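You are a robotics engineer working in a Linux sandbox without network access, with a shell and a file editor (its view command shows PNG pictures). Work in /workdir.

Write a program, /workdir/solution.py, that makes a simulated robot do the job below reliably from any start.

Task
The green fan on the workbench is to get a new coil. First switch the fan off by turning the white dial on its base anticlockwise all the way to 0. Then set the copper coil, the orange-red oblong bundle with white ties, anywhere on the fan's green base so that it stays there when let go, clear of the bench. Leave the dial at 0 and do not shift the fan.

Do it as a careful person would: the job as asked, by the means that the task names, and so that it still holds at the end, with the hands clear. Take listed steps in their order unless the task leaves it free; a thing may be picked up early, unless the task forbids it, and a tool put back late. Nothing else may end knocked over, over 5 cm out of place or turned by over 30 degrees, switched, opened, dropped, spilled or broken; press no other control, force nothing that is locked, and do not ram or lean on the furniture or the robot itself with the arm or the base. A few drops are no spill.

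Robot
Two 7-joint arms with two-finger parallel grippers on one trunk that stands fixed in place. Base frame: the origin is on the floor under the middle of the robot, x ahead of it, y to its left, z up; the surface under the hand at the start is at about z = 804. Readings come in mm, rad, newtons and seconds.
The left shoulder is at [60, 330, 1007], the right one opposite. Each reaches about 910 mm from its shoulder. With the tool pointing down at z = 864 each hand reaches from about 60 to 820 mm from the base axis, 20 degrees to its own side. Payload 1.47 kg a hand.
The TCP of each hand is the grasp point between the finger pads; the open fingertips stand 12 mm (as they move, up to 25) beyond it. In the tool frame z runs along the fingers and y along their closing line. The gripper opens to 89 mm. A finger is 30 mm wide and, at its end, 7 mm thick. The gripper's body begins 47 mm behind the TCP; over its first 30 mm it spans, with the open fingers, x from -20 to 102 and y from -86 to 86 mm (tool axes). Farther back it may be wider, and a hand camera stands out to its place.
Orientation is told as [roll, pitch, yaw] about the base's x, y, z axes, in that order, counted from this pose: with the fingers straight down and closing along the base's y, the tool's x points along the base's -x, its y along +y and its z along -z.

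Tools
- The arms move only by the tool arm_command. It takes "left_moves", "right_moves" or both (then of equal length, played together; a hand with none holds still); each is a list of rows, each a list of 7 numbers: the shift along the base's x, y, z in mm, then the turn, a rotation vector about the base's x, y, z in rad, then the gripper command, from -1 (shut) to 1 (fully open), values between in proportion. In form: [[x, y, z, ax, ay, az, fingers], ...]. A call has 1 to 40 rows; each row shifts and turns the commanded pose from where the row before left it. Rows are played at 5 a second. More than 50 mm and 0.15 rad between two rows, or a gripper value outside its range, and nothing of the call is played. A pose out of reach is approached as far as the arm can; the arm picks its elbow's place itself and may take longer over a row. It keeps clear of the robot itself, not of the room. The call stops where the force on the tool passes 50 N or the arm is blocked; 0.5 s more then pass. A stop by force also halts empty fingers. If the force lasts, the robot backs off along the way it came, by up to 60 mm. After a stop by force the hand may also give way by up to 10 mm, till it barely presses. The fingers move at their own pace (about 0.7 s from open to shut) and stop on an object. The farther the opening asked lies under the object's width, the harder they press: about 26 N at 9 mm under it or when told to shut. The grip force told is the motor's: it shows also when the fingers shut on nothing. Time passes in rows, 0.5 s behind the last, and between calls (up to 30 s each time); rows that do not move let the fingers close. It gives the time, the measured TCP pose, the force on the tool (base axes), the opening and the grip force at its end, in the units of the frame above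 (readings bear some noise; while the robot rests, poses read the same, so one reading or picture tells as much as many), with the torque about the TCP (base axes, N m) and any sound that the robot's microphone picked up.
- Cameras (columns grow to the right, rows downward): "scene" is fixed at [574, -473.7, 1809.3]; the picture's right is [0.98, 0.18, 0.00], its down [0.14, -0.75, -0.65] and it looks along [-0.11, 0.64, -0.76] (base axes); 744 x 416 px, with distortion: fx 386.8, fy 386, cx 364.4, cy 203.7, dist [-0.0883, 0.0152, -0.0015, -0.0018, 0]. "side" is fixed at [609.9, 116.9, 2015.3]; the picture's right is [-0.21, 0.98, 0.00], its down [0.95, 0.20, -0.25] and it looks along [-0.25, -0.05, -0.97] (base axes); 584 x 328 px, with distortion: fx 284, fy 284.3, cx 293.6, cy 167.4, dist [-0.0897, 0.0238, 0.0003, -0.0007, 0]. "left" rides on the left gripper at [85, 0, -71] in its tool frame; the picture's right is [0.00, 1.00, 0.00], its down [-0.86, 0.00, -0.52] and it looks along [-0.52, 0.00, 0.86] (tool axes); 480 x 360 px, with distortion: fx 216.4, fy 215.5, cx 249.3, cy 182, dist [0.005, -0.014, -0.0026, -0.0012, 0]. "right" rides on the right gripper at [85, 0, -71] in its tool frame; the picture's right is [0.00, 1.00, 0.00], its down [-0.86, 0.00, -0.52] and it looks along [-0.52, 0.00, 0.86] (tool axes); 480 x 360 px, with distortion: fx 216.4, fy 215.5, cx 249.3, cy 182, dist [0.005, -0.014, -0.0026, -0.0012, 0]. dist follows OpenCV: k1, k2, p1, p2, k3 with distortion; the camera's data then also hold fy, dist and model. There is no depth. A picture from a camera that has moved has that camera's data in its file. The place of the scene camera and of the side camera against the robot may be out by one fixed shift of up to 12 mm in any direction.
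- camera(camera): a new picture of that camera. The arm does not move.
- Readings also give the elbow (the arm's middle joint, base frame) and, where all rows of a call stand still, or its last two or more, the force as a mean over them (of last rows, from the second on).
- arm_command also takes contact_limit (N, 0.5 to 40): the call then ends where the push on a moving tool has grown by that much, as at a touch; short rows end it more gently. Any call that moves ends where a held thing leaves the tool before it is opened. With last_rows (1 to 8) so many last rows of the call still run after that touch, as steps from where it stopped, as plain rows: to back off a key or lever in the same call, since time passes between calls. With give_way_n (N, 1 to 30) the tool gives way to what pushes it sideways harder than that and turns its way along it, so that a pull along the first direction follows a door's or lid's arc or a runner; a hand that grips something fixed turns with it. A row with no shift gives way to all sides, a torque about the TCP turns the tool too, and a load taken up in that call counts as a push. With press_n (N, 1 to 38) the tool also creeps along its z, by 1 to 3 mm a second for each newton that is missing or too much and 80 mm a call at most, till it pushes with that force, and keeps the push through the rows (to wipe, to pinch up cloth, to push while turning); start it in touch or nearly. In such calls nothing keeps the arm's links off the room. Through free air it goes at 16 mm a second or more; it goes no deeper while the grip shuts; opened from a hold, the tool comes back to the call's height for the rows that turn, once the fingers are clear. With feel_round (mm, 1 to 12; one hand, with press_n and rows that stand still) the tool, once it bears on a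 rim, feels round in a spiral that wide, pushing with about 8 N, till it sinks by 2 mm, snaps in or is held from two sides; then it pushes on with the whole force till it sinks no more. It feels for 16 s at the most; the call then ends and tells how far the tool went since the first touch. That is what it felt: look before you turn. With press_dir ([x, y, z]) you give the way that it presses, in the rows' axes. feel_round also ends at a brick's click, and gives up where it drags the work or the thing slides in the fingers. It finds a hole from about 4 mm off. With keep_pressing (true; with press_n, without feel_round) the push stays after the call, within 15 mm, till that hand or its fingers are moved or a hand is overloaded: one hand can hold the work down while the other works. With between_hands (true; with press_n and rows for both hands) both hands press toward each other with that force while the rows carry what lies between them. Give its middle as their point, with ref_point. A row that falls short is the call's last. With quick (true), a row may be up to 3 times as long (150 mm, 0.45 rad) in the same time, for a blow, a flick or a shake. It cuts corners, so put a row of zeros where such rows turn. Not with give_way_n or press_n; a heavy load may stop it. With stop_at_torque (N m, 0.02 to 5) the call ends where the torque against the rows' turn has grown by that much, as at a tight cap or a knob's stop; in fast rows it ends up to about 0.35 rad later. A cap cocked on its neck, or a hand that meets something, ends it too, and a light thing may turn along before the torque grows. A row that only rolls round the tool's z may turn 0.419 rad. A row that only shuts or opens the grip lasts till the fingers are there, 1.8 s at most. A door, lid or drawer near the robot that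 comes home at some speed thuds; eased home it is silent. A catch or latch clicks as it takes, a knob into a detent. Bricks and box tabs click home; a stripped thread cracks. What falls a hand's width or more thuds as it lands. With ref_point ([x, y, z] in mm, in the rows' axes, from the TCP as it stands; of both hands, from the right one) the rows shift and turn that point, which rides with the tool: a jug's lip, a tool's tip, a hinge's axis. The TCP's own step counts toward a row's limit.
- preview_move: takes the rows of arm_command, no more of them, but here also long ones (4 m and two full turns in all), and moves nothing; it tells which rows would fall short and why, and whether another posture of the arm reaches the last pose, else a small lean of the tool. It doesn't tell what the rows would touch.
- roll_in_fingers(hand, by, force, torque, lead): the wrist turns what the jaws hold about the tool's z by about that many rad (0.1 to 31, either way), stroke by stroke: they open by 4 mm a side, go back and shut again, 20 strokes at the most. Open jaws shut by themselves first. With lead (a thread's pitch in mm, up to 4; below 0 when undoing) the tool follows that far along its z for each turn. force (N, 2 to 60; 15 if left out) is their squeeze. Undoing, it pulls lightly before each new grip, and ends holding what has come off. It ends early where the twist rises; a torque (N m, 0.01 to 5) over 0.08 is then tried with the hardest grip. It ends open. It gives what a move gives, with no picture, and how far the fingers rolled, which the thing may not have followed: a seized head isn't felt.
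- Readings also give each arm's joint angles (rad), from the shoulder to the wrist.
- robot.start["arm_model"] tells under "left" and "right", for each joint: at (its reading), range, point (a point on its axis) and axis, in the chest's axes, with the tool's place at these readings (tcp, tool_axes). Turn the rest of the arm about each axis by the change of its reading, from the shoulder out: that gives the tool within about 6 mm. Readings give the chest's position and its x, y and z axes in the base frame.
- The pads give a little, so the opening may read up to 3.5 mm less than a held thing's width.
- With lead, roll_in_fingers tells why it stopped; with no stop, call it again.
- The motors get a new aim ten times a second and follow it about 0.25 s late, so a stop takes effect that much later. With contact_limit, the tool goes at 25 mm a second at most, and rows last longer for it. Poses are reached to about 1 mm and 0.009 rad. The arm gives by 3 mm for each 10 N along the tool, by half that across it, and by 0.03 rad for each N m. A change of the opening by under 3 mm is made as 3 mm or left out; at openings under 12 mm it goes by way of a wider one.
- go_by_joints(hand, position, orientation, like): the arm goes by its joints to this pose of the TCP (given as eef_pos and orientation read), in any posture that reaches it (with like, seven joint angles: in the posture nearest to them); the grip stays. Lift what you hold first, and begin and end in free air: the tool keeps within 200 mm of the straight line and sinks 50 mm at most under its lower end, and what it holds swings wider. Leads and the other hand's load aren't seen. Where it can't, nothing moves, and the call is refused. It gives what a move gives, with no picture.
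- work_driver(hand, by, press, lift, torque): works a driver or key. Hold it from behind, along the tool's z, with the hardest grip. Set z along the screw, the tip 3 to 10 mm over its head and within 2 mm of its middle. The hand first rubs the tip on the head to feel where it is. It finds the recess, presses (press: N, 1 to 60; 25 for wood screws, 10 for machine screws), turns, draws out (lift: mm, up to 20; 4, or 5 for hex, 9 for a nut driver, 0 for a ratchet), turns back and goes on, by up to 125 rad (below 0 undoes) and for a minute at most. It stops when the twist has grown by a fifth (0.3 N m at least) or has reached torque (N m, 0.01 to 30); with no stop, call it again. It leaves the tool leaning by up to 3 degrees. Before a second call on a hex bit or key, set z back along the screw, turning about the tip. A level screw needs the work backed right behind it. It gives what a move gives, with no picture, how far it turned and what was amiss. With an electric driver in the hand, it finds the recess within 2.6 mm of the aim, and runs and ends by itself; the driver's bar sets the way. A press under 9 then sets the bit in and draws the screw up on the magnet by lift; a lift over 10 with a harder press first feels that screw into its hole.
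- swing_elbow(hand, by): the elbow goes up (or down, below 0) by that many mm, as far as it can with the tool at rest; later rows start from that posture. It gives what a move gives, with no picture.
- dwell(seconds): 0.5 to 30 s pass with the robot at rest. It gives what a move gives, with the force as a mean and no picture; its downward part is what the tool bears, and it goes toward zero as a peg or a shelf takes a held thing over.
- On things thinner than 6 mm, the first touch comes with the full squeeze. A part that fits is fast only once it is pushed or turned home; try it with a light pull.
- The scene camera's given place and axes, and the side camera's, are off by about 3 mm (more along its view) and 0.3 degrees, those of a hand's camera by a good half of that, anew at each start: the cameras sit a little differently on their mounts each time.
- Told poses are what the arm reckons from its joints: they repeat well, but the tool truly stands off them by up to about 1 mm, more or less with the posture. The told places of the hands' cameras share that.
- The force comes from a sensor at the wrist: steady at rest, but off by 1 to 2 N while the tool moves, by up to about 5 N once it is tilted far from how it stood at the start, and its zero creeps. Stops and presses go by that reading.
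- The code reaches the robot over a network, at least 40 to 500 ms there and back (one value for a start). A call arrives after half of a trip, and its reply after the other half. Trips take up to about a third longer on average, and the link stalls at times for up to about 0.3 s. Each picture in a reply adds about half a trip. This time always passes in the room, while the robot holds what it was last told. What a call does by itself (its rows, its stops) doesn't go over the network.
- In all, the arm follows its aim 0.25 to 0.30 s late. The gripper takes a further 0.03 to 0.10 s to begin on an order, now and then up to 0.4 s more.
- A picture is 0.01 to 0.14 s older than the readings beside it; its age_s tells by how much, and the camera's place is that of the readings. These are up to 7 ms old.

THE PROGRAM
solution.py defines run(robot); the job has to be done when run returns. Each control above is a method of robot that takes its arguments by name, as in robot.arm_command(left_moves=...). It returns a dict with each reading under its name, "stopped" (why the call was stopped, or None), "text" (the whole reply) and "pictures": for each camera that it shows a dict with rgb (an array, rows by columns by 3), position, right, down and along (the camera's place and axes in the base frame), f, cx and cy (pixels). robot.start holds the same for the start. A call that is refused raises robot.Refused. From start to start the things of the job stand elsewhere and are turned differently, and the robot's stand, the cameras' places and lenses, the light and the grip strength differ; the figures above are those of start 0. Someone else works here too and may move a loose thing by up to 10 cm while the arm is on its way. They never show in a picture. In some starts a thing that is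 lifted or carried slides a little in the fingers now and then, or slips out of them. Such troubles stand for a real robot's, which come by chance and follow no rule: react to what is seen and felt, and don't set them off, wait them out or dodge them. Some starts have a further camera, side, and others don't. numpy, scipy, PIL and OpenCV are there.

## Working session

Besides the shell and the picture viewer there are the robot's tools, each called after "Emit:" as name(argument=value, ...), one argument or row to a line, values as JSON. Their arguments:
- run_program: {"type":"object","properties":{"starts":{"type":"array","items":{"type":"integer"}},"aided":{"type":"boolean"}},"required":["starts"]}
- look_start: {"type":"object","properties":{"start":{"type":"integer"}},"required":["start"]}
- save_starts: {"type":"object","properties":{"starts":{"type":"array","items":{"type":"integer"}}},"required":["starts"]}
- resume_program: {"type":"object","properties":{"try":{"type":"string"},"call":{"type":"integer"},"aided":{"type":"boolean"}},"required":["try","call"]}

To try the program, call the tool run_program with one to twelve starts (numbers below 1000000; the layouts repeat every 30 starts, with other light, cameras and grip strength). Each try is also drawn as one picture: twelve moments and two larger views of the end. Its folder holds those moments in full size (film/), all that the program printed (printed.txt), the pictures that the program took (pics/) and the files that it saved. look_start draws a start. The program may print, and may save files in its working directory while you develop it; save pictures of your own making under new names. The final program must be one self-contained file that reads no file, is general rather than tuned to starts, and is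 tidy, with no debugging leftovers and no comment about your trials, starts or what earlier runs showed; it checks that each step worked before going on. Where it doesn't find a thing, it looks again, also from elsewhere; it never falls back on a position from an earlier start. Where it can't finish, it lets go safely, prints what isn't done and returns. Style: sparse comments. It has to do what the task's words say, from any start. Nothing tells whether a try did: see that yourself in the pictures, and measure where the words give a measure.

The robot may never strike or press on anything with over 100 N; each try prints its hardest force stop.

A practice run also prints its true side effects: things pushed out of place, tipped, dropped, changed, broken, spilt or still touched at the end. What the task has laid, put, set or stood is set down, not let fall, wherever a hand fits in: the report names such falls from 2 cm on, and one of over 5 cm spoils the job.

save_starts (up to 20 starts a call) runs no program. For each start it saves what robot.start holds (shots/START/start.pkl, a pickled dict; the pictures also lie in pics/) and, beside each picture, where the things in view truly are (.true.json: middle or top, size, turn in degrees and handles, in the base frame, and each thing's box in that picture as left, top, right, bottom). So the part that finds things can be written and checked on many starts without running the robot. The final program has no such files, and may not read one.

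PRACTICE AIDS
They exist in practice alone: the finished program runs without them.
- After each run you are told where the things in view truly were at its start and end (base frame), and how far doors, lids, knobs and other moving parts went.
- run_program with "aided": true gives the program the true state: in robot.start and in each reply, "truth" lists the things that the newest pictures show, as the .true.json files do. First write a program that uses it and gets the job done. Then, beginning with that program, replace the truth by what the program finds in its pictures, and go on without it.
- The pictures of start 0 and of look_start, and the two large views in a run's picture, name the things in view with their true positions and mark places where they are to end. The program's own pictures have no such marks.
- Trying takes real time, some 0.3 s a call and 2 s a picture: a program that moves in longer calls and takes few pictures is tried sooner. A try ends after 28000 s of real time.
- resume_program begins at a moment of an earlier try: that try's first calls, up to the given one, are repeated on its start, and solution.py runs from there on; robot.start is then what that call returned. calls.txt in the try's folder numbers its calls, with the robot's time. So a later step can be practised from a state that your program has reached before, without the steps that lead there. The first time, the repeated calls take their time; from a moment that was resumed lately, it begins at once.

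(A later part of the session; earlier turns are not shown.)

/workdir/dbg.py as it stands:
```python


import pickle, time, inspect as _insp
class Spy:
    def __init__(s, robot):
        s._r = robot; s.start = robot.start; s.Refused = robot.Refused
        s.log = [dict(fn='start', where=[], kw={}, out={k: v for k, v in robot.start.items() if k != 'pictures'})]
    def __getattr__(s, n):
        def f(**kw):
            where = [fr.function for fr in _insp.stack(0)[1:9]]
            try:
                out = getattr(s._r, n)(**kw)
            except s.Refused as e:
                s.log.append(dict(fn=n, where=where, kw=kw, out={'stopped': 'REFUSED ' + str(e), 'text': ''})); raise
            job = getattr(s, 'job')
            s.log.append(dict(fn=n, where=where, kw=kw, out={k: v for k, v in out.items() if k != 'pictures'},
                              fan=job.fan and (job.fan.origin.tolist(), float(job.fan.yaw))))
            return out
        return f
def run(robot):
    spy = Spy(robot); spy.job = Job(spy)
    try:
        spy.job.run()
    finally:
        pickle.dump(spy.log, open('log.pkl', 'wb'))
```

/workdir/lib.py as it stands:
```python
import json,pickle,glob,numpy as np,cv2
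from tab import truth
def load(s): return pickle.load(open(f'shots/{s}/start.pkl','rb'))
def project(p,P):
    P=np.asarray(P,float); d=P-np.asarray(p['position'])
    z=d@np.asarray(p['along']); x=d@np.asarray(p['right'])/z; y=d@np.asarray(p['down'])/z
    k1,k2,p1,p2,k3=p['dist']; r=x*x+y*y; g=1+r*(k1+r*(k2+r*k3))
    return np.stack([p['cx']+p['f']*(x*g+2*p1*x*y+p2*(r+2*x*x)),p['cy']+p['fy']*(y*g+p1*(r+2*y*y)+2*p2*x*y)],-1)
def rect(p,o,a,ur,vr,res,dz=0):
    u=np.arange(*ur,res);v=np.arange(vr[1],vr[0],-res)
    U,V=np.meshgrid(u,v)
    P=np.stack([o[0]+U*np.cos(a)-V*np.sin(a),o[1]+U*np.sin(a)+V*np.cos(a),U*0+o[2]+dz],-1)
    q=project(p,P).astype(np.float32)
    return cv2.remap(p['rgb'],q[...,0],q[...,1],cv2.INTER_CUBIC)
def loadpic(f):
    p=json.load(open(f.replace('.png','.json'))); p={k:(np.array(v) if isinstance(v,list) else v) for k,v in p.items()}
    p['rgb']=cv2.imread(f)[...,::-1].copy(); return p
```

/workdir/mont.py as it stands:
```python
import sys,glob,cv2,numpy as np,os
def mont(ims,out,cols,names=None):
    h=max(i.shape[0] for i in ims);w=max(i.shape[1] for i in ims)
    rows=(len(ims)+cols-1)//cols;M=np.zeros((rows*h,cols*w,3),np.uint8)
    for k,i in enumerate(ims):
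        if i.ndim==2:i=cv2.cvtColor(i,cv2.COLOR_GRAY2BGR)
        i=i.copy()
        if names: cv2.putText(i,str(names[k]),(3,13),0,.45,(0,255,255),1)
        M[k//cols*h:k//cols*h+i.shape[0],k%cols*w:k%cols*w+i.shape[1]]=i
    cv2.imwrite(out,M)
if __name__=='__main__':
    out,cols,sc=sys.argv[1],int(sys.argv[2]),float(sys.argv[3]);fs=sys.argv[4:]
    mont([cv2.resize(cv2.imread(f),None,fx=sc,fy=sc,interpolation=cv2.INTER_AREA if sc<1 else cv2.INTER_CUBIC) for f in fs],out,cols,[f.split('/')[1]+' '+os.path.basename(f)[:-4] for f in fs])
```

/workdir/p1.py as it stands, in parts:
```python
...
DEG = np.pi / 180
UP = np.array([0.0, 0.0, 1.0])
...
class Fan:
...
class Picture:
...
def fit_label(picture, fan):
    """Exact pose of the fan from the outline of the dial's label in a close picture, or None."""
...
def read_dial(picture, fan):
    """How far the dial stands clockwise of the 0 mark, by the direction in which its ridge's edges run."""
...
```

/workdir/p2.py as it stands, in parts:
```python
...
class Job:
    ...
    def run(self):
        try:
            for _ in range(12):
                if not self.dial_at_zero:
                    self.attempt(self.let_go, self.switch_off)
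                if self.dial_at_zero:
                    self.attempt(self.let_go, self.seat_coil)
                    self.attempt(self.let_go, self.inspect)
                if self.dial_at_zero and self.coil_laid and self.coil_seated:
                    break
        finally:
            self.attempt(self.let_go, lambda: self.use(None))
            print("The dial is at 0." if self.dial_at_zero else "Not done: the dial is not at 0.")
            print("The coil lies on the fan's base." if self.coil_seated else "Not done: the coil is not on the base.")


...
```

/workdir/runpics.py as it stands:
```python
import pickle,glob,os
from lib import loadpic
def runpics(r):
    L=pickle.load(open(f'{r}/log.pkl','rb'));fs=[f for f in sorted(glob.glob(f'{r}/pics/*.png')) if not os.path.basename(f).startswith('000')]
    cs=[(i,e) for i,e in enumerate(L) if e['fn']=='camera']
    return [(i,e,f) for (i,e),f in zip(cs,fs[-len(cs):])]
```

Emit:
run_program(
  starts=[320,321,322,323,324,325,326,327,328,329],
)

```text
start 320: the program ran to its end; ended at 101 s after 53 calls; force stops 0; side effects: none; picture: runs/027_start320/film.png
truly, at the start (base frame, mm): fan speed dial middle [520.0, 72.0, 867.0], turned to 80.0 degrees (shut 0.0, open 120.0); copper coil middle [486.0, -205.0, 819.0], turned -172.0 degrees; floor fan middle [587.0, 90.0, 1000.0], turned 80.0 degrees; fan rotor middle [685.0, 64.0, 1336.0], turned to 44525.9 degrees (shut 0.0, open 360.0); fan head middle [739.0, 111.0, 1304.0], turned to -0.2 degrees (shut 0.0, open -24.0)
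truly, at the end (base frame, mm): fan speed dial middle [520.0, 72.0, 867.0], turned to 0.0 degrees (shut 0.0, open 120.0); copper coil middle [585.0, 92.0, 877.0], turned -142.0 degrees; floor fan middle [587.0, 90.0, 1000.0], turned 80.0 degrees
truly, parts that move: fan speed dial turns from 0 (shut) to 120 (open) degrees: 80 at the start, 0 to 80 on the way, 0 at the end; fan rotor turns from 0 (shut) to 360 (open) degrees: 44525.9 at the start, 44525.9 to 276447 on the way, 276447 at the end; fan head turns from 0 (shut) to -24 (open) degrees: -0.2 at the start, -0.2 to -0.2 on the way, -0.2 at the end; left bench drawer slides from 0 (shut) to 320 (open) mm: 0 at the start, 0 to 0 on the way, 0 at the end
The dial is at 0.
The coil lies on the fan's base.

start 321: the program ran to its end; ended at 115 s after 54 calls; force stops 0; side effects: none; picture: runs/027_start321/film.png
truly, at the start (base frame, mm): fan speed dial middle [750.0, 6.0, 860.0], turned to 80.0 degrees (shut 0.0, open 120.0); copper coil middle [408.0, 0.0, 812.0], turned -71.0 degrees; floor fan middle [802.0, 52.0, 993.0], turned 106.0 degrees
truly, at the end (base frame, mm): fan speed dial middle [750.0, 6.0, 860.0], turned to 0.0 degrees (shut 0.0, open 120.0); copper coil middle [800.0, 54.0, 870.0], turned -116.0 degrees; floor fan middle [802.0, 52.0, 993.0], turned 106.0 degrees
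truly, parts that move: fan speed dial turns from 0 (shut) to 120 (open) degrees: 80 at the start, 0 to 80.1 on the way, 0 at the end; left bench drawer slides from 0 (shut) to 320 (open) mm: 0 at the start, 0 to 0 on the way, 0 at the end; fan head turns from 0 (shut) to -24 (open) degrees: -0.2 at the start, -0.2 to -0.2 on the way, -0.2 at the end
The dial is at 0.
The coil lies on the fan's base.

start 322: the program ran to its end; ended at 122 s after 74 calls; force stops 0; side effects: none; picture: runs/027_start322/film.png
truly, at the start (base frame, mm): fan speed dial middle [533.0, 175.0, 861.0], turned to 80.0 degrees (shut 0.0, open 120.0); copper coil middle [354.0, -106.0, 812.0], turned -12.0 degrees; floor fan middle [598.0, 201.0, 994.0], turned 88.0 degrees; fan rotor middle [698.0, 188.0, 1329.0], turned to 45127.8 degrees (shut 0.0, open 360.0)
truly, at the end (base frame, mm): fan speed dial middle [533.0, 175.0, 861.0], turned to 0.0 degrees (shut 0.0, open 120.0); copper coil middle [594.0, 205.0, 870.0], turned 46.0 degrees; floor fan middle [598.0, 201.0, 994.0], turned 88.0 degrees
truly, parts that move: fan speed dial turns from 0 (shut) to 120 (open) degrees: 80 at the start, 0 to 80 on the way, 0 at the end; fan rotor turns from 0 (shut) to 360 (open) degrees: 45127.8 at the start, 45127.8 to 276639 on the way, 276639 at the end; left bench drawer slides from 0 (shut) to 320 (open) mm: 0 at the start, 0 to 0 on the way, 0 at the end; fan head turns from 0 (shut) to -24 (open) degrees: -0.2 at the start, -0.2 to -0.2 on the way, -0.2 at the end; middle bench drawer slides from 0 (shut) to 320 (open) mm: 0 at the start, 0 to 0 on the way, 0 at the end
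Setback: the coil is not between the fingers
The dial is at 0.
The coil lies on the fan's base.

start 323: the program ran to its end; ended at 124 s after 75 calls; force stops 0; side effects: none; picture: runs/027_start323/film.png
truly, at the start (base frame, mm): fan speed dial middle [418.0, 139.0, 860.0], turned to 80.0 degrees (shut 0.0, open 120.0); copper coil middle [364.0, -141.0, 811.0], turned 167.0 degrees; floor fan middle [482.0, 167.0, 993.0], turned 89.0 degrees; fan rotor middle [582.0, 156.0, 1328.0], turned to 44646.3 degrees (shut 0.0, open 360.0); fan head middle [629.0, 210.0, 1296.0], turned to -0.2 degrees (shut 0.0, open -24.0)
truly, at the end (base frame, mm): fan speed dial middle [418.0, 139.0, 860.0], turned to 0.0 degrees (shut 0.0, open 120.0); copper coil middle [480.0, 168.0, 869.0], turned -133.0 degrees; floor fan middle [482.0, 167.0, 993.0], turned 89.0 degrees; fan rotor middle [582.0, 156.0, 1328.0], turned to 277702.7 degrees (shut 0.0, open 360.0); fan head middle [629.0, 210.0, 1296.0], turned to -0.2 degrees (shut 0.0, open -24.0)
truly, parts that move: fan speed dial turns from 0 (shut) to 120 (open) degrees: 80 at the start, 0 to 80 on the way, 0 at the end; fan rotor turns from 0 (shut) to 360 (open) degrees: 44646.3 at the start, 44646.3 to 277703 on the way, 277703 at the end; fan head turns from 0 (shut) to -24 (open) degrees: -0.2 at the start, -0.2 to -0.2 on the way, -0.2 at the end; left bench drawer slides from 0 (shut) to 320 (open) mm: 0 at the start, 0 to 0 on the way, 0 at the end; middle bench drawer slides from 0 (shut) to 320 (open) mm: 0 at the start, 0 to 0 on the way, 0 at the end
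Setback: the coil is not between the fingers
The dial is at 0.
The coil lies on the fan's base.

start 324: the program ran to its end; ended at 90 s after 50 calls; force stops 0; side effects: none; picture: runs/027_start324/film.png
truly, at the start (base frame, mm): fan speed dial middle [696.0, 30.0, 864.0], turned to 80.0 degrees (shut 0.0, open 120.0); copper coil middle [489.0, -56.0, 815.0], turned -14.0 degrees; floor fan middle [761.0, 57.0, 997.0], turned 87.0 degrees
truly, at the end (base frame, mm): fan speed dial middle [696.0, 30.0, 864.0], turned to 0.0 degrees (shut 0.0, open 120.0); copper coil middle [757.0, 59.0, 873.0], turned 45.0 degrees; floor fan middle [761.0, 57.0, 997.0], turned 87.0 degrees
truly, parts that move: fan speed dial turns from 0 (shut) to 120 (open) degrees: 80 at the start, 0 to 80 on the way, 0 at the end; left bench drawer slides from 0 (shut) to 320 (open) mm: 0 at the start, 0 to 0 on the way, 0 at the end; fan head turns from 0 (shut) to -24 (open) degrees: -0.2 at the start, -0.2 to -0.2 on the way, -0.2 at the end; fan rotor turns from 0 (shut) to 360 (open) degrees: 269690 at the start, 269690 to 269690 on the way, 269690 at the end
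The dial is at 0.
The coil lies on the fan's base.

start 325: the program ran to its end; ended at 196 s after 131 calls; force stops 0; side effects: none; picture: runs/027_start325/film.png
truly, at the start (base frame, mm): fan speed dial middle [556.0, 134.0, 869.0], turned to 80.0 degrees (shut 0.0, open 120.0); copper coil middle [304.0, -33.0, 821.0], turned 22.0 degrees; floor fan middle [620.0, 163.0, 1002.0], turned 89.0 degrees
truly, at the end (base frame, mm): fan speed dial middle [556.0, 134.0, 869.0], turned to 0.0 degrees (shut 0.0, open 120.0); copper coil middle [617.0, 166.0, 879.0], turned 47.0 degrees; floor fan middle [620.0, 163.0, 1002.0], turned 89.0 degrees
truly, parts that move: fan speed dial turns from 0 (shut) to 120 (open) degrees: 80 at the start, 0 to 80 on the way, 0 at the end; left bench drawer slides from 0 (shut) to 320 (open) mm: 0 at the start, 0 to 0 on the way, 0 at the end; fan rotor turns from 0 (shut) to 360 (open) degrees: 95201.5 at the start, 95201.5 to 266491 on the way, 266491 at the end; fan head turns from 0 (shut) to -24 (open) degrees: -0.2 at the start, -0.2 to -0.2 on the way, -0.2 at the end; middle bench drawer slides from 0 (shut) to 320 (open) mm: 0 at the start, 0 to 0 on the way, 0 at the end
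Setback: the coil slid in the fingers
Setback: the coil slid in the fingers
Setback: stopped in row 11 (left hand): the held thing left the tool; the commanded pose is now the measured one
The dial is at 0.
The coil lies on the fan's base.

start 326: the program ran to its end; ended at 113 s after 55 calls; force stops 0; side effects: none; picture: runs/027_start326/film.png
truly, at the start (base frame, mm): fan speed dial middle [504.0, 121.0, 858.0], turned to 80.0 degrees (shut 0.0, open 120.0); copper coil middle [365.0, -134.0, 809.0], turned 43.0 degrees; floor fan middle [525.0, 188.0, 991.0], turned 138.0 degrees; fan rotor middle [600.0, 256.0, 1326.0], turned to 45127.8 degrees (shut 0.0, open 360.0); fan head middle [589.0, 327.0, 1294.0], turned to -0.2 degrees (shut 0.0, open -24.0)
truly, at the end (base frame, mm): fan speed dial middle [504.0, 121.0, 858.0], turned to 0.0 degrees (shut 0.0, open 120.0); copper coil middle [522.0, 188.0, 867.0], turned 95.0 degrees; floor fan middle [525.0, 188.0, 991.0], turned 138.0 degrees; fan head middle [589.0, 327.0, 1294.0], turned to -0.2 degrees (shut 0.0, open -24.0); fan rotor middle [600.0, 256.0, 1326.0], turned to 305790.6 degrees (shut 0.0, open 360.0)
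truly, parts that move: fan speed dial turns from 0 (shut) to 120 (open) degrees: 80 at the start, -0 to 80 on the way, 0 at the end; fan rotor turns from 0 (shut) to 360 (open) degrees: 45127.8 at the start, 45127.8 to 305791 on the way, 305791 at the end; fan head turns from 0 (shut) to -24 (open) degrees: -0.2 at the start, -0.2 to -0.2 on the way, -0.2 at the end; left bench drawer slides from 0 (shut) to 320 (open) mm: 0 at the start, 0 to 0 on the way, 0 at the end; middle bench drawer slides from 0 (shut) to 320 (open) mm: 0 at the start, 0 to 0 on the way, 0 at the end
The dial is at 0.
The coil lies on the fan's base.

start 327: the program ran to its end; ended at 169 s after 85 calls; force stops 0; side effects: none; picture: runs/027_start327/film.png
truly, at the start (base frame, mm): fan speed dial middle [602.0, 119.0, 864.0], turned to 80.0 degrees (shut 0.0, open 120.0); copper coil middle [433.0, -110.0, 815.0], turned 84.0 degrees; floor fan middle [662.0, 152.0, 997.0], turned 94.0 degrees
truly, at the end (base frame, mm): fan speed dial middle [602.0, 119.0, 864.0], turned to 0.0 degrees (shut 0.0, open 120.0); copper coil middle [659.0, 155.0, 873.0], turned 52.0 degrees; floor fan middle [662.0, 152.0, 997.0], turned 94.0 degrees
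truly, parts that move: fan speed dial turns from 0 (shut) to 120 (open) degrees: 80 at the start, -0 to 80 on the way, 0 at the end; left bench drawer slides from 0 (shut) to 320 (open) mm: 0 at the start, 0 to 0 on the way, 0 at the end; fan rotor turns from 0 (shut) to 360 (open) degrees: 105672 at the start, 105672 to 314058 on the way, 314058 at the end; fan head turns from 0 (shut) to -24 (open) degrees: -0.2 at the start, -0.2 to -0.2 on the way, -0.2 at the end
Setback: stopped in row 1 (left hand): the held thing left the tool; the commanded pose is now the measured one
The dial is at 0.
The coil lies on the fan's base.

start 328: the program ran to its end; ended at 161 s after 83 calls; force stops 0; side effects: none; picture: runs/027_start328/film.png
truly, at the start (base frame, mm): fan speed dial middle [540.0, 95.0, 873.0], turned to 80.0 degrees (shut 0.0, open 120.0); copper coil middle [340.0, -64.0, 825.0], turned -136.0 degrees; floor fan middle [603.0, 123.0, 1006.0], turned 89.0 degrees; fan rotor middle [704.0, 113.0, 1342.0], turned to 45188.0 degrees (shut 0.0, open 360.0)
truly, at the end (base frame, mm): fan speed dial middle [540.0, 95.0, 873.0], turned to 0.0 degrees (shut 0.0, open 120.0); copper coil middle [600.0, 125.0, 883.0], turned -133.0 degrees; floor fan middle [603.0, 123.0, 1006.0], turned 89.0 degrees
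truly, parts that move: fan speed dial turns from 0 (shut) to 120 (open) degrees: 80 at the start, 0 to 80 on the way, 0 at the end; fan rotor turns from 0 (shut) to 360 (open) degrees: 45188 at the start, 45188 to 309038 on the way, 309038 at the end; left bench drawer slides from 0 (shut) to 320 (open) mm: 0 at the start, 0 to 0 on the way, 0 at the end; fan head turns from 0 (shut) to -24 (open) degrees: -0.2 at the start, -0.2 to -0.2 on the way, -0.2 at the end; middle bench drawer slides from 0 (shut) to 320 (open) mm: 0 at the start, 0 to 0 on the way, 0 at the end
Setback: the coil slid in the fingers
The dial is at 0.
The coil lies on the fan's base.

start 329: the program ran to its end; ended at 117 s after 53 calls; force stops 0; side effects: none; picture: runs/027_start329/film.png
truly, at the start (base frame, mm): fan speed dial middle [565.0, 133.0, 863.0], turned to 80.0 degrees (shut 0.0, open 120.0); copper coil middle [300.0, -64.0, 814.0], turned 59.0 degrees; floor fan middle [626.0, 167.0, 996.0], turned 94.0 degrees; fan rotor middle [727.0, 164.0, 1331.0], turned to 45489.0 degrees (shut 0.0, open 360.0)
truly, at the end (base frame, mm): fan speed dial middle [565.0, 133.0, 863.0], turned to 0.0 degrees (shut 0.0, open 120.0); copper coil middle [623.0, 169.0, 872.0], turned 52.0 degrees; floor fan middle [626.0, 167.0, 996.0], turned 94.0 degrees
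truly, parts that move: fan speed dial turns from 0 (shut) to 120 (open) degrees: 80 at the start, 0 to 80 on the way, 0 at the end; fan rotor turns from 0 (shut) to 360 (open) degrees: 45489 at the start, 45489 to 310086 on the way, 310086 at the end; left bench drawer slides from 0 (shut) to 320 (open) mm: 0 at the start, 0 to 0 on the way, 0 at the end; fan head turns from 0 (shut) to -24 (open) degrees: -0.2 at the start, -0.2 to -0.2 on the way, -0.2 at the end; middle bench drawer slides from 0 (shut) to 320 (open) mm: 0 at the start, 0 to 0 on the way, 0 at the end
The dial is at 0.
The coil lies on the fan's base.
```

```bash
cd /workdir && md5sum solution.py && ls runs | tail -3
```

```text
b8631c2d829a60b8b6ae640e7cea64c9  solution.py
027_start327
027_start328
027_start329
```

Emit:
run_program(
  starts=[360,361,362,363,364,365,366,367,368,369],
)

```text
start 360: the program ran to its end; ended at 111 s after 55 calls; force stops 0; side effects: none; picture: runs/028_start360/film.png
truly, at the start (base frame, mm): fan speed dial middle [495.0, 110.0, 859.0], turned to 80.0 degrees (shut 0.0, open 120.0); copper coil middle [455.0, -141.0, 810.0], turned -69.0 degrees; floor fan middle [543.0, 160.0, 992.0], turned 111.0 degrees; fan rotor middle [641.0, 188.0, 1328.0], turned to 44947.2 degrees (shut 0.0, open 360.0); fan head middle [663.0, 256.0, 1295.0], turned to -0.2 degrees (shut 0.0, open -24.0)
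truly, at the end (base frame, mm): fan speed dial middle [495.0, 110.0, 859.0], turned to 0.0 degrees (shut 0.0, open 120.0); copper coil middle [539.0, 162.0, 868.0], turned -111.0 degrees; floor fan middle [543.0, 160.0, 992.0], turned 111.0 degrees; fan rotor middle [641.0, 188.0, 1328.0], turned to 293909.5 degrees (shut 0.0, open 360.0); fan head middle [663.0, 256.0, 1295.0], turned to -0.2 degrees (shut 0.0, open -24.0)
truly, parts that move: fan speed dial turns from 0 (shut) to 120 (open) degrees: 80 at the start, 0 to 80 on the way, 0 at the end; fan rotor turns from 0 (shut) to 360 (open) degrees: 44947.2 at the start, 44947.2 to 293910 on the way, 293910 at the end; fan head turns from 0 (shut) to -24 (open) degrees: -0.2 at the start, -0.2 to -0.2 on the way, -0.2 at the end; left bench drawer slides from 0 (shut) to 320 (open) mm: 0 at the start, 0 to 0 on the way, 0 at the end
The dial is at 0.
The coil lies on the fan's base.

start 361: the program ran to its end; ended at 207 s after 129 calls; force stops 0; side effects: none; picture: runs/028_start361/film.png
truly, at the start (base frame, mm): fan speed dial middle [621.0, 32.0, 875.0], turned to 80.0 degrees (shut 0.0, open 120.0); copper coil middle [367.0, -94.0, 826.0], turned 137.0 degrees; floor fan middle [673.0, 78.0, 1008.0], turned 107.0 degrees
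truly, at the end (base frame, mm): fan speed dial middle [621.0, 32.0, 875.0], turned to 0.0 degrees (shut 0.0, open 120.0); copper coil middle [673.0, 79.0, 884.0], turned -115.0 degrees; floor fan middle [673.0, 78.0, 1008.0], turned 107.0 degrees
truly, parts that move: fan speed dial turns from 0 (shut) to 120 (open) degrees: 80 at the start, 0 to 80 on the way, 0 at the end; left bench drawer slides from 0 (shut) to 320 (open) mm: 0 at the start, 0 to 0 on the way, 0 at the end; fan rotor turns from 0 (shut) to 360 (open) degrees: 102724 at the start, 102724 to 300764 on the way, 300764 at the end; fan head turns from 0 (shut) to -24 (open) degrees: -0.2 at the start, -0.2 to -0.2 on the way, -0.2 at the end; middle bench drawer slides from 0 (shut) to 320 (open) mm: 0 at the start, 0 to 0 on the way, 0 at the end
Setback: the coil is not between the fingers
Setback: the coil slid in the fingers
Setback: the coil slid in the fingers
The dial is at 0.
The coil lies on the fan's base.

start 362: the program ran to its end; ended at 145 s after 82 calls; force stops 0; side effects: none; picture: runs/028_start362/film.png
truly, at the start (base frame, mm): fan speed dial middle [607.0, 127.0, 875.0], turned to 80.0 degrees (shut 0.0, open 120.0); copper coil middle [362.0, -21.0, 826.0], turned -172.0 degrees; floor fan middle [675.0, 144.0, 1008.0], turned 80.0 degrees
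truly, at the end (base frame, mm): fan speed dial middle [607.0, 127.0, 875.0], turned to 0.0 degrees (shut 0.0, open 120.0); copper coil middle [673.0, 149.0, 884.0], turned -142.0 degrees; floor fan middle [675.0, 144.0, 1008.0], turned 80.0 degrees
truly, parts that move: fan speed dial turns from 0 (shut) to 120 (open) degrees: 80 at the start, 0 to 80.2 on the way, 0 at the end; left bench drawer slides from 0 (shut) to 320 (open) mm: 0 at the start, 0 to 0 on the way, 0 at the end; fan rotor turns from 0 (shut) to 360 (open) degrees: 97608.6 at the start, 97608.6 to 312707 on the way, 312707 at the end; fan head turns from 0 (shut) to -24 (open) degrees: -0.2 at the start, -0.2 to -0.2 on the way, -0.2 at the end
Setback: the coil slid in the fingers
The dial is at 0.
The coil lies on the fan's base.

start 363: the program ran to its end; ended at 327 s after 206 calls; force stops 0; side effects: none; picture: runs/028_start363/film.png
truly, at the start (base frame, mm): fan speed dial middle [518.0, 105.0, 866.0], turned to 80.0 degrees (shut 0.0, open 120.0); copper coil middle [450.0, -133.0, 818.0], turned -29.0 degrees; floor fan middle [580.0, 137.0, 999.0], turned 93.0 degrees; fan rotor middle [681.0, 133.0, 1335.0], turned to 44887.0 degrees (shut 0.0, open 360.0); fan head middle [723.0, 191.0, 1302.0], turned to -0.2 degrees (shut 0.0, open -24.0)
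truly, at the end (base frame, mm): fan speed dial middle [518.0, 105.0, 866.0], turned to 80.0 degrees (shut 0.0, open 120.0); copper coil middle [450.0, -133.0, 818.0], turned -29.0 degrees; floor fan middle [580.0, 137.0, 999.0], turned 93.0 degrees
truly, parts that move: fan speed dial turns from 0 (shut) to 120 (open) degrees: 80 at the start, 79.8 to 80.1 on the way, 80 at the end; fan rotor turns from 0 (shut) to 360 (open) degrees: 44887 at the start, 44887 to 1.70393e+06 on the way, 1.70393e+06 at the end; fan head turns from 0 (shut) to -24 (open) degrees: -0.2 at the start, -0.2 to -0.2 on the way, -0.2 at the end; left bench drawer slides from 0 (shut) to 320 (open) mm: 0 at the start, 0 to 0 on the way, 0 at the end
Setback: the fingers did not get down beside the dial's ridge
Setback: the fingers did not get down beside the dial's ridge
Setback: the fingers did not get down beside the dial's ridge
Setback: the fingers did not get down beside the dial's ridge
Setback: the fingers did not get down beside the dial's ridge
Setback: the fingers did not get down beside the dial's ridge
Setback: the fingers did not get down beside the dial's ridge
Setback: the fingers did not get down beside the dial's ridge
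Setback: the fingers did not get down beside the dial's ridge
Setback: the fingers did not get down beside the dial's ridge
Setback: the fingers did not get down beside the dial's ridge
Setback: the fingers did not get down beside the dial's ridge
Not done: the dial is not at 0.
Not done: the coil is not on the base.

start 364: the program ran to its end; ended at 113 s after 58 calls; force stops 0; side effects: none; picture: runs/028_start364/film.png
truly, at the start (base frame, mm): fan speed dial middle [730.0, -18.0, 877.0], turned to 80.0 degrees (shut 0.0, open 120.0); copper coil middle [413.0, -109.0, 828.0], turned 115.0 degrees; floor fan middle [782.0, 28.0, 1010.0], turned 107.0 degrees
truly, at the end (base frame, mm): fan speed dial middle [730.0, -18.0, 877.0], turned to 0.0 degrees (shut 0.0, open 120.0); copper coil middle [775.0, 32.0, 886.0], turned 65.0 degrees; floor fan middle [782.0, 28.0, 1010.0], turned 107.0 degrees
truly, parts that move: fan speed dial turns from 0 (shut) to 120 (open) degrees: 80 at the start, -0 to 80 on the way, 0 at the end; left bench drawer slides from 0 (shut) to 320 (open) mm: 0 at the start, 0 to 0 on the way, 0 at the end; fan head turns from 0 (shut) to -24 (open) degrees: -0.2 at the start, -0.2 to -0.2 on the way, -0.2 at the end; fan rotor turns from 0 (shut) to 360 (open) degrees: 289868 at the start, 289868 to 289868 on the way, 289868 at the end
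The dial is at 0.
The coil lies on the fan's base.

start 365: the program ran to its end; ended at 93 s after 55 calls; force stops 0; side effects: none; picture: runs/028_start365/film.png
truly, at the start (base frame, mm): fan speed dial middle [526.0, 159.0, 874.0], turned to 80.0 degrees (shut 0.0, open 120.0); copper coil middle [470.0, -137.0, 826.0], turned 166.0 degrees; floor fan middle [586.0, 195.0, 1007.0], turned 96.0 degrees; fan rotor middle [687.0, 196.0, 1343.0], turned to 45489.0 degrees (shut 0.0, open 360.0)
truly, at the end (base frame, mm): fan speed dial middle [526.0, 159.0, 874.0], turned to 0.0 degrees (shut 0.0, open 120.0); copper coil middle [581.0, 197.0, 884.0], turned -126.0 degrees; floor fan middle [586.0, 195.0, 1007.0], turned 96.0 degrees; fan rotor middle [687.0, 196.0, 1343.0], turned to 265960.6 degrees (shut 0.0, open 360.0)
truly, parts that move: fan speed dial turns from 0 (shut) to 120 (open) degrees: 80 at the start, 0 to 80 on the way, 0 at the end; fan rotor turns from 0 (shut) to 360 (open) degrees: 45489 at the start, 45489 to 265961 on the way, 265961 at the end; left bench drawer slides from 0 (shut) to 320 (open) mm: 0 at the start, 0 to 0 on the way, 0 at the end; fan head turns from 0 (shut) to -24 (open) degrees: -0.2 at the start, -0.2 to -0.2 on the way, -0.2 at the end
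The dial is at 0.
The coil lies on the fan's base.

start 366: the program ran to its end; ended at 106 s after 59 calls; force stops 0; side effects: none; picture: runs/028_start366/film.png
truly, at the start (base frame, mm): fan speed dial middle [588.0, 228.0, 868.0], turned to 80.0 degrees (shut 0.0, open 120.0); copper coil middle [460.0, -3.0, 820.0], turned -73.0 degrees; floor fan middle [654.0, 250.0, 1001.0], turned 83.0 degrees
truly, at the end (base frame, mm): fan speed dial middle [588.0, 228.0, 868.0], turned to 0.0 degrees (shut 0.0, open 120.0); copper coil middle [650.0, 255.0, 878.0], turned -139.0 degrees; floor fan middle [654.0, 250.0, 1001.0], turned 83.0 degrees
truly, parts that move: fan speed dial turns from 0 (shut) to 120 (open) degrees: 80 at the start, 0 to 80 on the way, 0 at the end; left bench drawer slides from 0 (shut) to 320 (open) mm: 0 at the start, 0 to 0 on the way, 0 at the end; fan rotor turns from 0 (shut) to 360 (open) degrees: 92914.7 at the start, 92914.7 to 290350 on the way, 290350 at the end; fan head turns from 0 (shut) to -24 (open) degrees: -0.2 at the start, -0.2 to -0.2 on the way, -0.2 at the end
The dial is at 0.
The coil lies on the fan's base.

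start 367: the program ran to its end; ended at 114 s after 70 calls; force stops 0; side effects: none; picture: runs/028_start367/film.png
truly, at the start (base frame, mm): fan speed dial middle [659.0, 28.0, 869.0], turned to 80.0 degrees (shut 0.0, open 120.0); copper coil middle [359.0, -105.0, 821.0], turned 169.0 degrees; floor fan middle [720.0, 59.0, 1002.0], turned 92.0 degrees
truly, at the end (base frame, mm): fan speed dial middle [659.0, 28.0, 869.0], turned to 0.0 degrees (shut 0.0, open 120.0); copper coil middle [717.0, 63.0, 879.0], turned -130.0 degrees; floor fan middle [720.0, 59.0, 1002.0], turned 92.0 degrees
truly, parts that move: fan speed dial turns from 0 (shut) to 120 (open) degrees: 80 at the start, -0 to 80 on the way, 0 at the end; left bench drawer slides from 0 (shut) to 320 (open) mm: 0 at the start, 0 to 0 on the way, 0 at the end; fan rotor turns from 0 (shut) to 360 (open) degrees: 92252.7 at the start, 92252.7 to 262158 on the way, 262158 at the end; fan head turns from 0 (shut) to -24 (open) degrees: -0.2 at the start, -0.2 to -0.2 on the way, -0.2 at the end; middle bench drawer slides from 0 (shut) to 320 (open) mm: 0 at the start, 0 to 0 on the way, 0 at the end
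Setback: the coil is not between the fingers
The dial is at 0.
The coil lies on the fan's base.

start 368: the program ran to its end; ended at 92 s after 55 calls; force stops 0; side effects: none; picture: runs/028_start368/film.png
truly, at the start (base frame, mm): fan speed dial middle [558.0, 122.0, 870.0], turned to 80.0 degrees (shut 0.0, open 120.0); copper coil middle [384.0, -109.0, 822.0], turned -137.0 degrees; floor fan middle [619.0, 156.0, 1003.0], turned 94.0 degrees; fan rotor middle [720.0, 154.0, 1339.0], turned to 45308.4 degrees (shut 0.0, open 360.0)
truly, at the end (base frame, mm): fan speed dial middle [558.0, 122.0, 870.0], turned to 0.0 degrees (shut 0.0, open 120.0); copper coil middle [616.0, 159.0, 880.0], turned -128.0 degrees; floor fan middle [619.0, 156.0, 1003.0], turned 94.0 degrees
truly, parts that move: fan speed dial turns from 0 (shut) to 120 (open) degrees: 80 at the start, 0 to 80 on the way, 0 at the end; fan rotor turns from 0 (shut) to 360 (open) degrees: 45308.4 at the start, 45308.4 to 260331 on the way, 260331 at the end; left bench drawer slides from 0 (shut) to 320 (open) mm: 0 at the start, 0 to 0 on the way, 0 at the end; fan head turns from 0 (shut) to -24 (open) degrees: -0.2 at the start, -0.2 to -0.2 on the way, -0.2 at the end; middle bench drawer slides from 0 (shut) to 320 (open) mm: 0 at the start, 0 to 0 on the way, 0 at the end
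The dial is at 0.
The coil lies on the fan's base.

start 369: the program ran to its end; ended at 114 s after 72 calls; force stops 0; side effects: none; picture: runs/028_start369/film.png
truly, at the start (base frame, mm): fan speed dial middle [480.0, 161.0, 870.0], turned to 80.0 degrees (shut 0.0, open 120.0); copper coil middle [388.0, -132.0, 821.0], turned 175.0 degrees; floor fan middle [531.0, 208.0, 1003.0], turned 107.0 degrees; fan rotor middle [630.0, 229.0, 1338.0], turned to 46030.7 degrees (shut 0.0, open 360.0); fan head middle [657.0, 295.0, 1306.0], turned to -0.2 degrees (shut 0.0, open -24.0)
truly, at the end (base frame, mm): fan speed dial middle [480.0, 161.0, 870.0], turned to 0.0 degrees (shut 0.0, open 120.0); copper coil middle [527.0, 210.0, 879.0], turned -115.0 degrees; floor fan middle [531.0, 208.0, 1003.0], turned 107.0 degrees; fan rotor middle [630.0, 229.0, 1338.0], turned to 261822.2 degrees (shut 0.0, open 360.0); fan head middle [657.0, 295.0, 1306.0], turned to -0.2 degrees (shut 0.0, open -24.0)
truly, parts that move: fan speed dial turns from 0 (shut) to 120 (open) degrees: 80 at the start, 0 to 80 on the way, 0 at the end; fan rotor turns from 0 (shut) to 360 (open) degrees: 46030.7 at the start, 46030.7 to 261822 on the way, 261822 at the end; fan head turns from 0 (shut) to -24 (open) degrees: -0.2 at the start, -0.2 to -0.2 on the way, -0.2 at the end; left bench drawer slides from 0 (shut) to 320 (open) mm: 0 at the start, 0 to 0 on the way, 0 at the end
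Setback: the coil is not between the fingers
The dial is at 0.
The coil lies on the fan's base.
```

```bash
cd /workdir && cp solution.py final_v1.py && cp p1.py p1_v26.py && cp p2.py p2_v26.py && (cat p1.py; sed 's/for _ in range(12):/for _ in range(2):/' p2.py; cat dbg.py) > solution.py; ls runs/028_start363/pics | head -30 | tr '\n' ' '; cat show.py
```

```text
000_left.json 000_left.png 000_right.json 000_right.png 000_scene.json 000_scene.png 000_side.json 000_side.png 001_scene.json 001_scene.png 002_right.json 002_right.png 003_left.json 003_left.png 004_side.json 004_side.png 009_left.json 009_left.png 012_left.json 012_left.png 014_left.json 014_left.png 023_scene.json 023_scene.png 024_right.json 024_right.png 025_left.json 025_left.png 026_side.json 026_side.png import pickle,sys,numpy as np
np.set_printoptions(suppress=True,precision=1,linewidth=200)
L=pickle.load(open(f'runs/{sys.argv[1]}/log.pkl','rb'));a,b=int(sys.argv[2]),int(sys.argv[3])
def c(v): return ','.join(f'{x:g}' for x in v)
for i,e in enumerate(L):
    if not a<=i<=b: continue
    o=e['out'];w=[x for x in e['where'] if x not in('play','run','<listcomp>','travel','look')][:2]
    T={t['name']:t for t in o.get('truth',[])};C=T.get('copper coil');D=T.get('fan speed dial')
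    s=f"{i} {'<'.join(w)}"
    h='left' if 'left_moves' in e['kw'] or e['kw'].get('hand')=='left' else 'right'
    if 'clock' in o: s+=f" {h[0]} t{o['clock']} n{len(e['kw'].get(h+'_moves',[]))} p{c(np.round(o[h+'_eef_pos']))} F{c(o[h+'_wrist_force'])} Tz{o[h+'_wrist_torque'][2]} w{o[h+'_width']}/{o[h+'_grip_force']:.0f}"
    if 'switch_off' in e['where']:
        if D: s+=f" dial {D['now']}"
    elif C: s+=f" coil {c(C['centre'])} y{C['yaw']:g} t{C['tilt']}"
    print(s,o.get('heard',''),(o['stopped'] or '')[11:55])
```

Emit:
run_program(
  starts=[363],
  aided=true,
)

```text
start 363: the program ran to its end; ended at 61 s after 36 calls; force stops 0; side effects: none; picture: runs/029_start363/film.png
truly, at the start (base frame, mm): fan speed dial middle [518.0, 105.0, 866.0], turned to 80.0 degrees (shut 0.0, open 120.0); copper coil middle [450.0, -133.0, 818.0], turned -29.0 degrees; floor fan middle [580.0, 137.0, 999.0], turned 93.0 degrees; fan rotor middle [681.0, 133.0, 1335.0], turned to 44887.0 degrees (shut 0.0, open 360.0); fan head middle [723.0, 191.0, 1302.0], turned to -0.2 degrees (shut 0.0, open -24.0)
truly, at the end (base frame, mm): fan speed dial middle [518.0, 105.0, 866.0], turned to 80.0 degrees (shut 0.0, open 120.0); copper coil middle [450.0, -133.0, 818.0], turned -29.0 degrees; floor fan middle [580.0, 137.0, 999.0], turned 93.0 degrees
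truly, parts that move: fan speed dial turns from 0 (shut) to 120 (open) degrees: 80 at the start, 79.9 to 80.2 on the way, 80 at the end; fan rotor turns from 0 (shut) to 360 (open) degrees: 44887 at the start, 44887 to 266174 on the way, 266174 at the end; fan head turns from 0 (shut) to -24 (open) degrees: -0.2 at the start, -0.2 to -0.2 on the way, -0.2 at the end; left bench drawer slides from 0 (shut) to 320 (open) mm: 0 at the start, 0 to 0 on the way, 0 at the end
Setback: the fingers did not get down beside the dial's ridge
Setback: the fingers did not get down beside the dial's ridge
Not done: the dial is not at 0.
Not done: the coil is not on the base.
```

```bash
cd /workdir && python show.py 029_start363 5 36 | cut -c1-170; python - <<'EOF'
from p1 import *
from runpics import *
from mont import mont
np.set_printoptions(suppress=True,precision=1,linewidth=170)
r='runs/029_start363';ims=[];lab=[]
L=pickle.load(open(r+'/log.pkl','rb'))
for i,e,f in runpics(r):
    if 'measure_fan' not in e['where']: continue
    p=Picture(loadpic(f));fan0=Fan(np.array(e['fan'][0]),e['fan'][1]);fan=fit_label(p,fan0)
    d=[t for t in e['out']['truth'] if t['name']=='fan speed dial'][0]
    print(i,e['where'][2],fan and (fan.origin-d['pivot']+2*UP,round(fan.yaw/DEG,1),round(read_dial(p,fan)/DEG)))
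    if len(ims)<3: ims.append(cv2.imread(f));lab.append(i)
for i,e in enumerate(L):
    if e['kw'].get('contact_limit')==3: print(i,np.array(e['fan'][0])-d['pivot']+2*UP,np.array(e['out']['left_orientation'])/DEG,len(e['kw']['left_moves']))
mont(ims,'v/a.png',3,lab)
EOF
```

```text
5 move<use r t4.5 n7 p270,-330,1317 F0.1,0.1,-0.1 Tz0.0 w88.8/0 dial 80.0  
6 move<overlook_fan l t8.1 n14 p414,102,989 F0,-0.1,0.2 Tz-0.01 w88.8/0 dial 80.0  
7 raise_elbow<approach_dial l t9.2 n0 p414,102,989 F-0.1,-0.2,-0.2 Tz0.0 w88.8/0 dial 80.0  
8 measure_fan<approach_dial dial 80.0  
9 move<centre_on_dial l t13.1 n14 p511,100,919 F0,0.1,-0.1 Tz-0.01 w88.8/0 dial 80.0  
10 measure_fan<centre_on_dial dial 80.0  
11 move<centre_on_dial l t17.1 n14 p513,102,920 F0,0.2,0.3 Tz-0.01 w88.8/0 dial 80.0  
12 measure_fan<centre_on_dial dial 80.0  
13 move<switch_off l t20.8 n13 p512,103,918 F0.5,-0.3,0 Tz0.01 w88.8/0 dial 80.0  
14 grip<switch_off l t22.5 n2 p512,103,918 F0.2,0,0.1 Tz0.0 w20.0/0 dial 80.0  
15 move<switch_off l t23.5 n1 p513,103,915 F0.1,-0.1,0 Tz0.0 w20.0/0 dial 80.0  
16 feel<switch_off l t26.6 n31 p515,104,906 F-0.3,0,1.5 Tz0.0 w20.0/0 dial 80.2  row 12 (left hand): the force on the tool ch
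17 feel<let_go l t28.3 n5 p506,102,960 F0.2,0.1,-0.1 Tz0.0 w20.0/0 coil 450,-133,818 y-29 t0  
18 grip<let_go l t30.1 n2 p506,102,960 F0,0.1,-0.1 Tz-0.01 w88.8/0 coil 450,-133,818 y-29 t0  
19 search<approach_dial dial 80.1  
20 search<approach_dial dial 80.1  
21 search<approach_dial dial 80.1  
22 search<approach_dial dial 80.1  
23 move<overlook_fan l t35.5 n16 p418,106,984 F-0.2,0.3,0 Tz-0.01 w88.8/0 dial 80.1  
24 raise_elbow<approach_dial l t36.6 n0 p419,106,984 F0.1,0.2,-0.1 Tz0.0 w88.8/0 dial 80.1  
25 measure_fan<approach_dial dial 80.1  
26 move<centre_on_dial l t40.5 n14 p511,100,920 F-0.2,0.2,-0.1 Tz-0.02 w88.8/0 dial 80.1  
27 measure_fan<centre_on_dial dial 80.1  
28 move<centre_on_dial l t44.1 n12 p513,103,918 F0.1,0.1,0.1 Tz-0.01 w88.8/0 dial 80.0  
29 measure_fan<centre_on_dial dial 80.0  
30 move<switch_off l t47.6 n12 p512,103,917 F0.2,-0.6,0.1 Tz0.01 w88.8/0 dial 80.0  
31 grip<switch_off l t49.3 n2 p512,103,918 F0.4,0.2,0 Tz-0.01 w20.4/0 dial 80.0  
32 move<switch_off l t50.3 n1 p513,103,915 F0.3,-0.1,-0.1 Tz-0.01 w20.4/0 dial 80.0  
33 feel<switch_off l t53.2 n31 p515,104,906 F-0.1,0.3,1 Tz-0.02 w20.4/0 dial 79.9  row 11 (left hand): the force on the tool ch
34 feel<let_go l t55.0 n5 p507,101,960 F0.4,0.6,-0.2 Tz-0.02 w20.4/0 coil 450,-133,818 y-29 t0  
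35 grip<let_go l t56.5 n2 p506,101,960 F-0.2,0.1,0.1 Tz-0.01 w88.8/0 coil 450,-133,818 y-29 t0  
36 move<use l t60.7 n17 p270,330,1317 F0.3,0.3,-0.5 Tz0.0 w88.8/0 coil 450,-133,818 y-29 t0  
8 approach_dial (array([-0.5, -1.6, -1.5]), np.float64(31.1), 84)
10 centre_on_dial (array([ 2.6,  0. , -2.3]), np.float64(30.9), -7)
12 centre_on_dial (array([ 0.9, -1.2, -2.4]), np.float64(31.1), 80)
25 approach_dial (array([-0.4, -1.3, -1.7]), np.float64(31.1), 81)
27 centre_on_dial (array([ 2.6,  0.2, -2.3]), np.float64(30.9), -6)
29 centre_on_dial (array([ 1.1, -1.4, -2.7]), np.float64(31.1), 80)
16 [ 1.   0.4 -2.4] [-8.6 -1.7 98.3] 31
33 [ 0.9  0.3 -2.6] [-8.4 -1.9 97.1] 31
```

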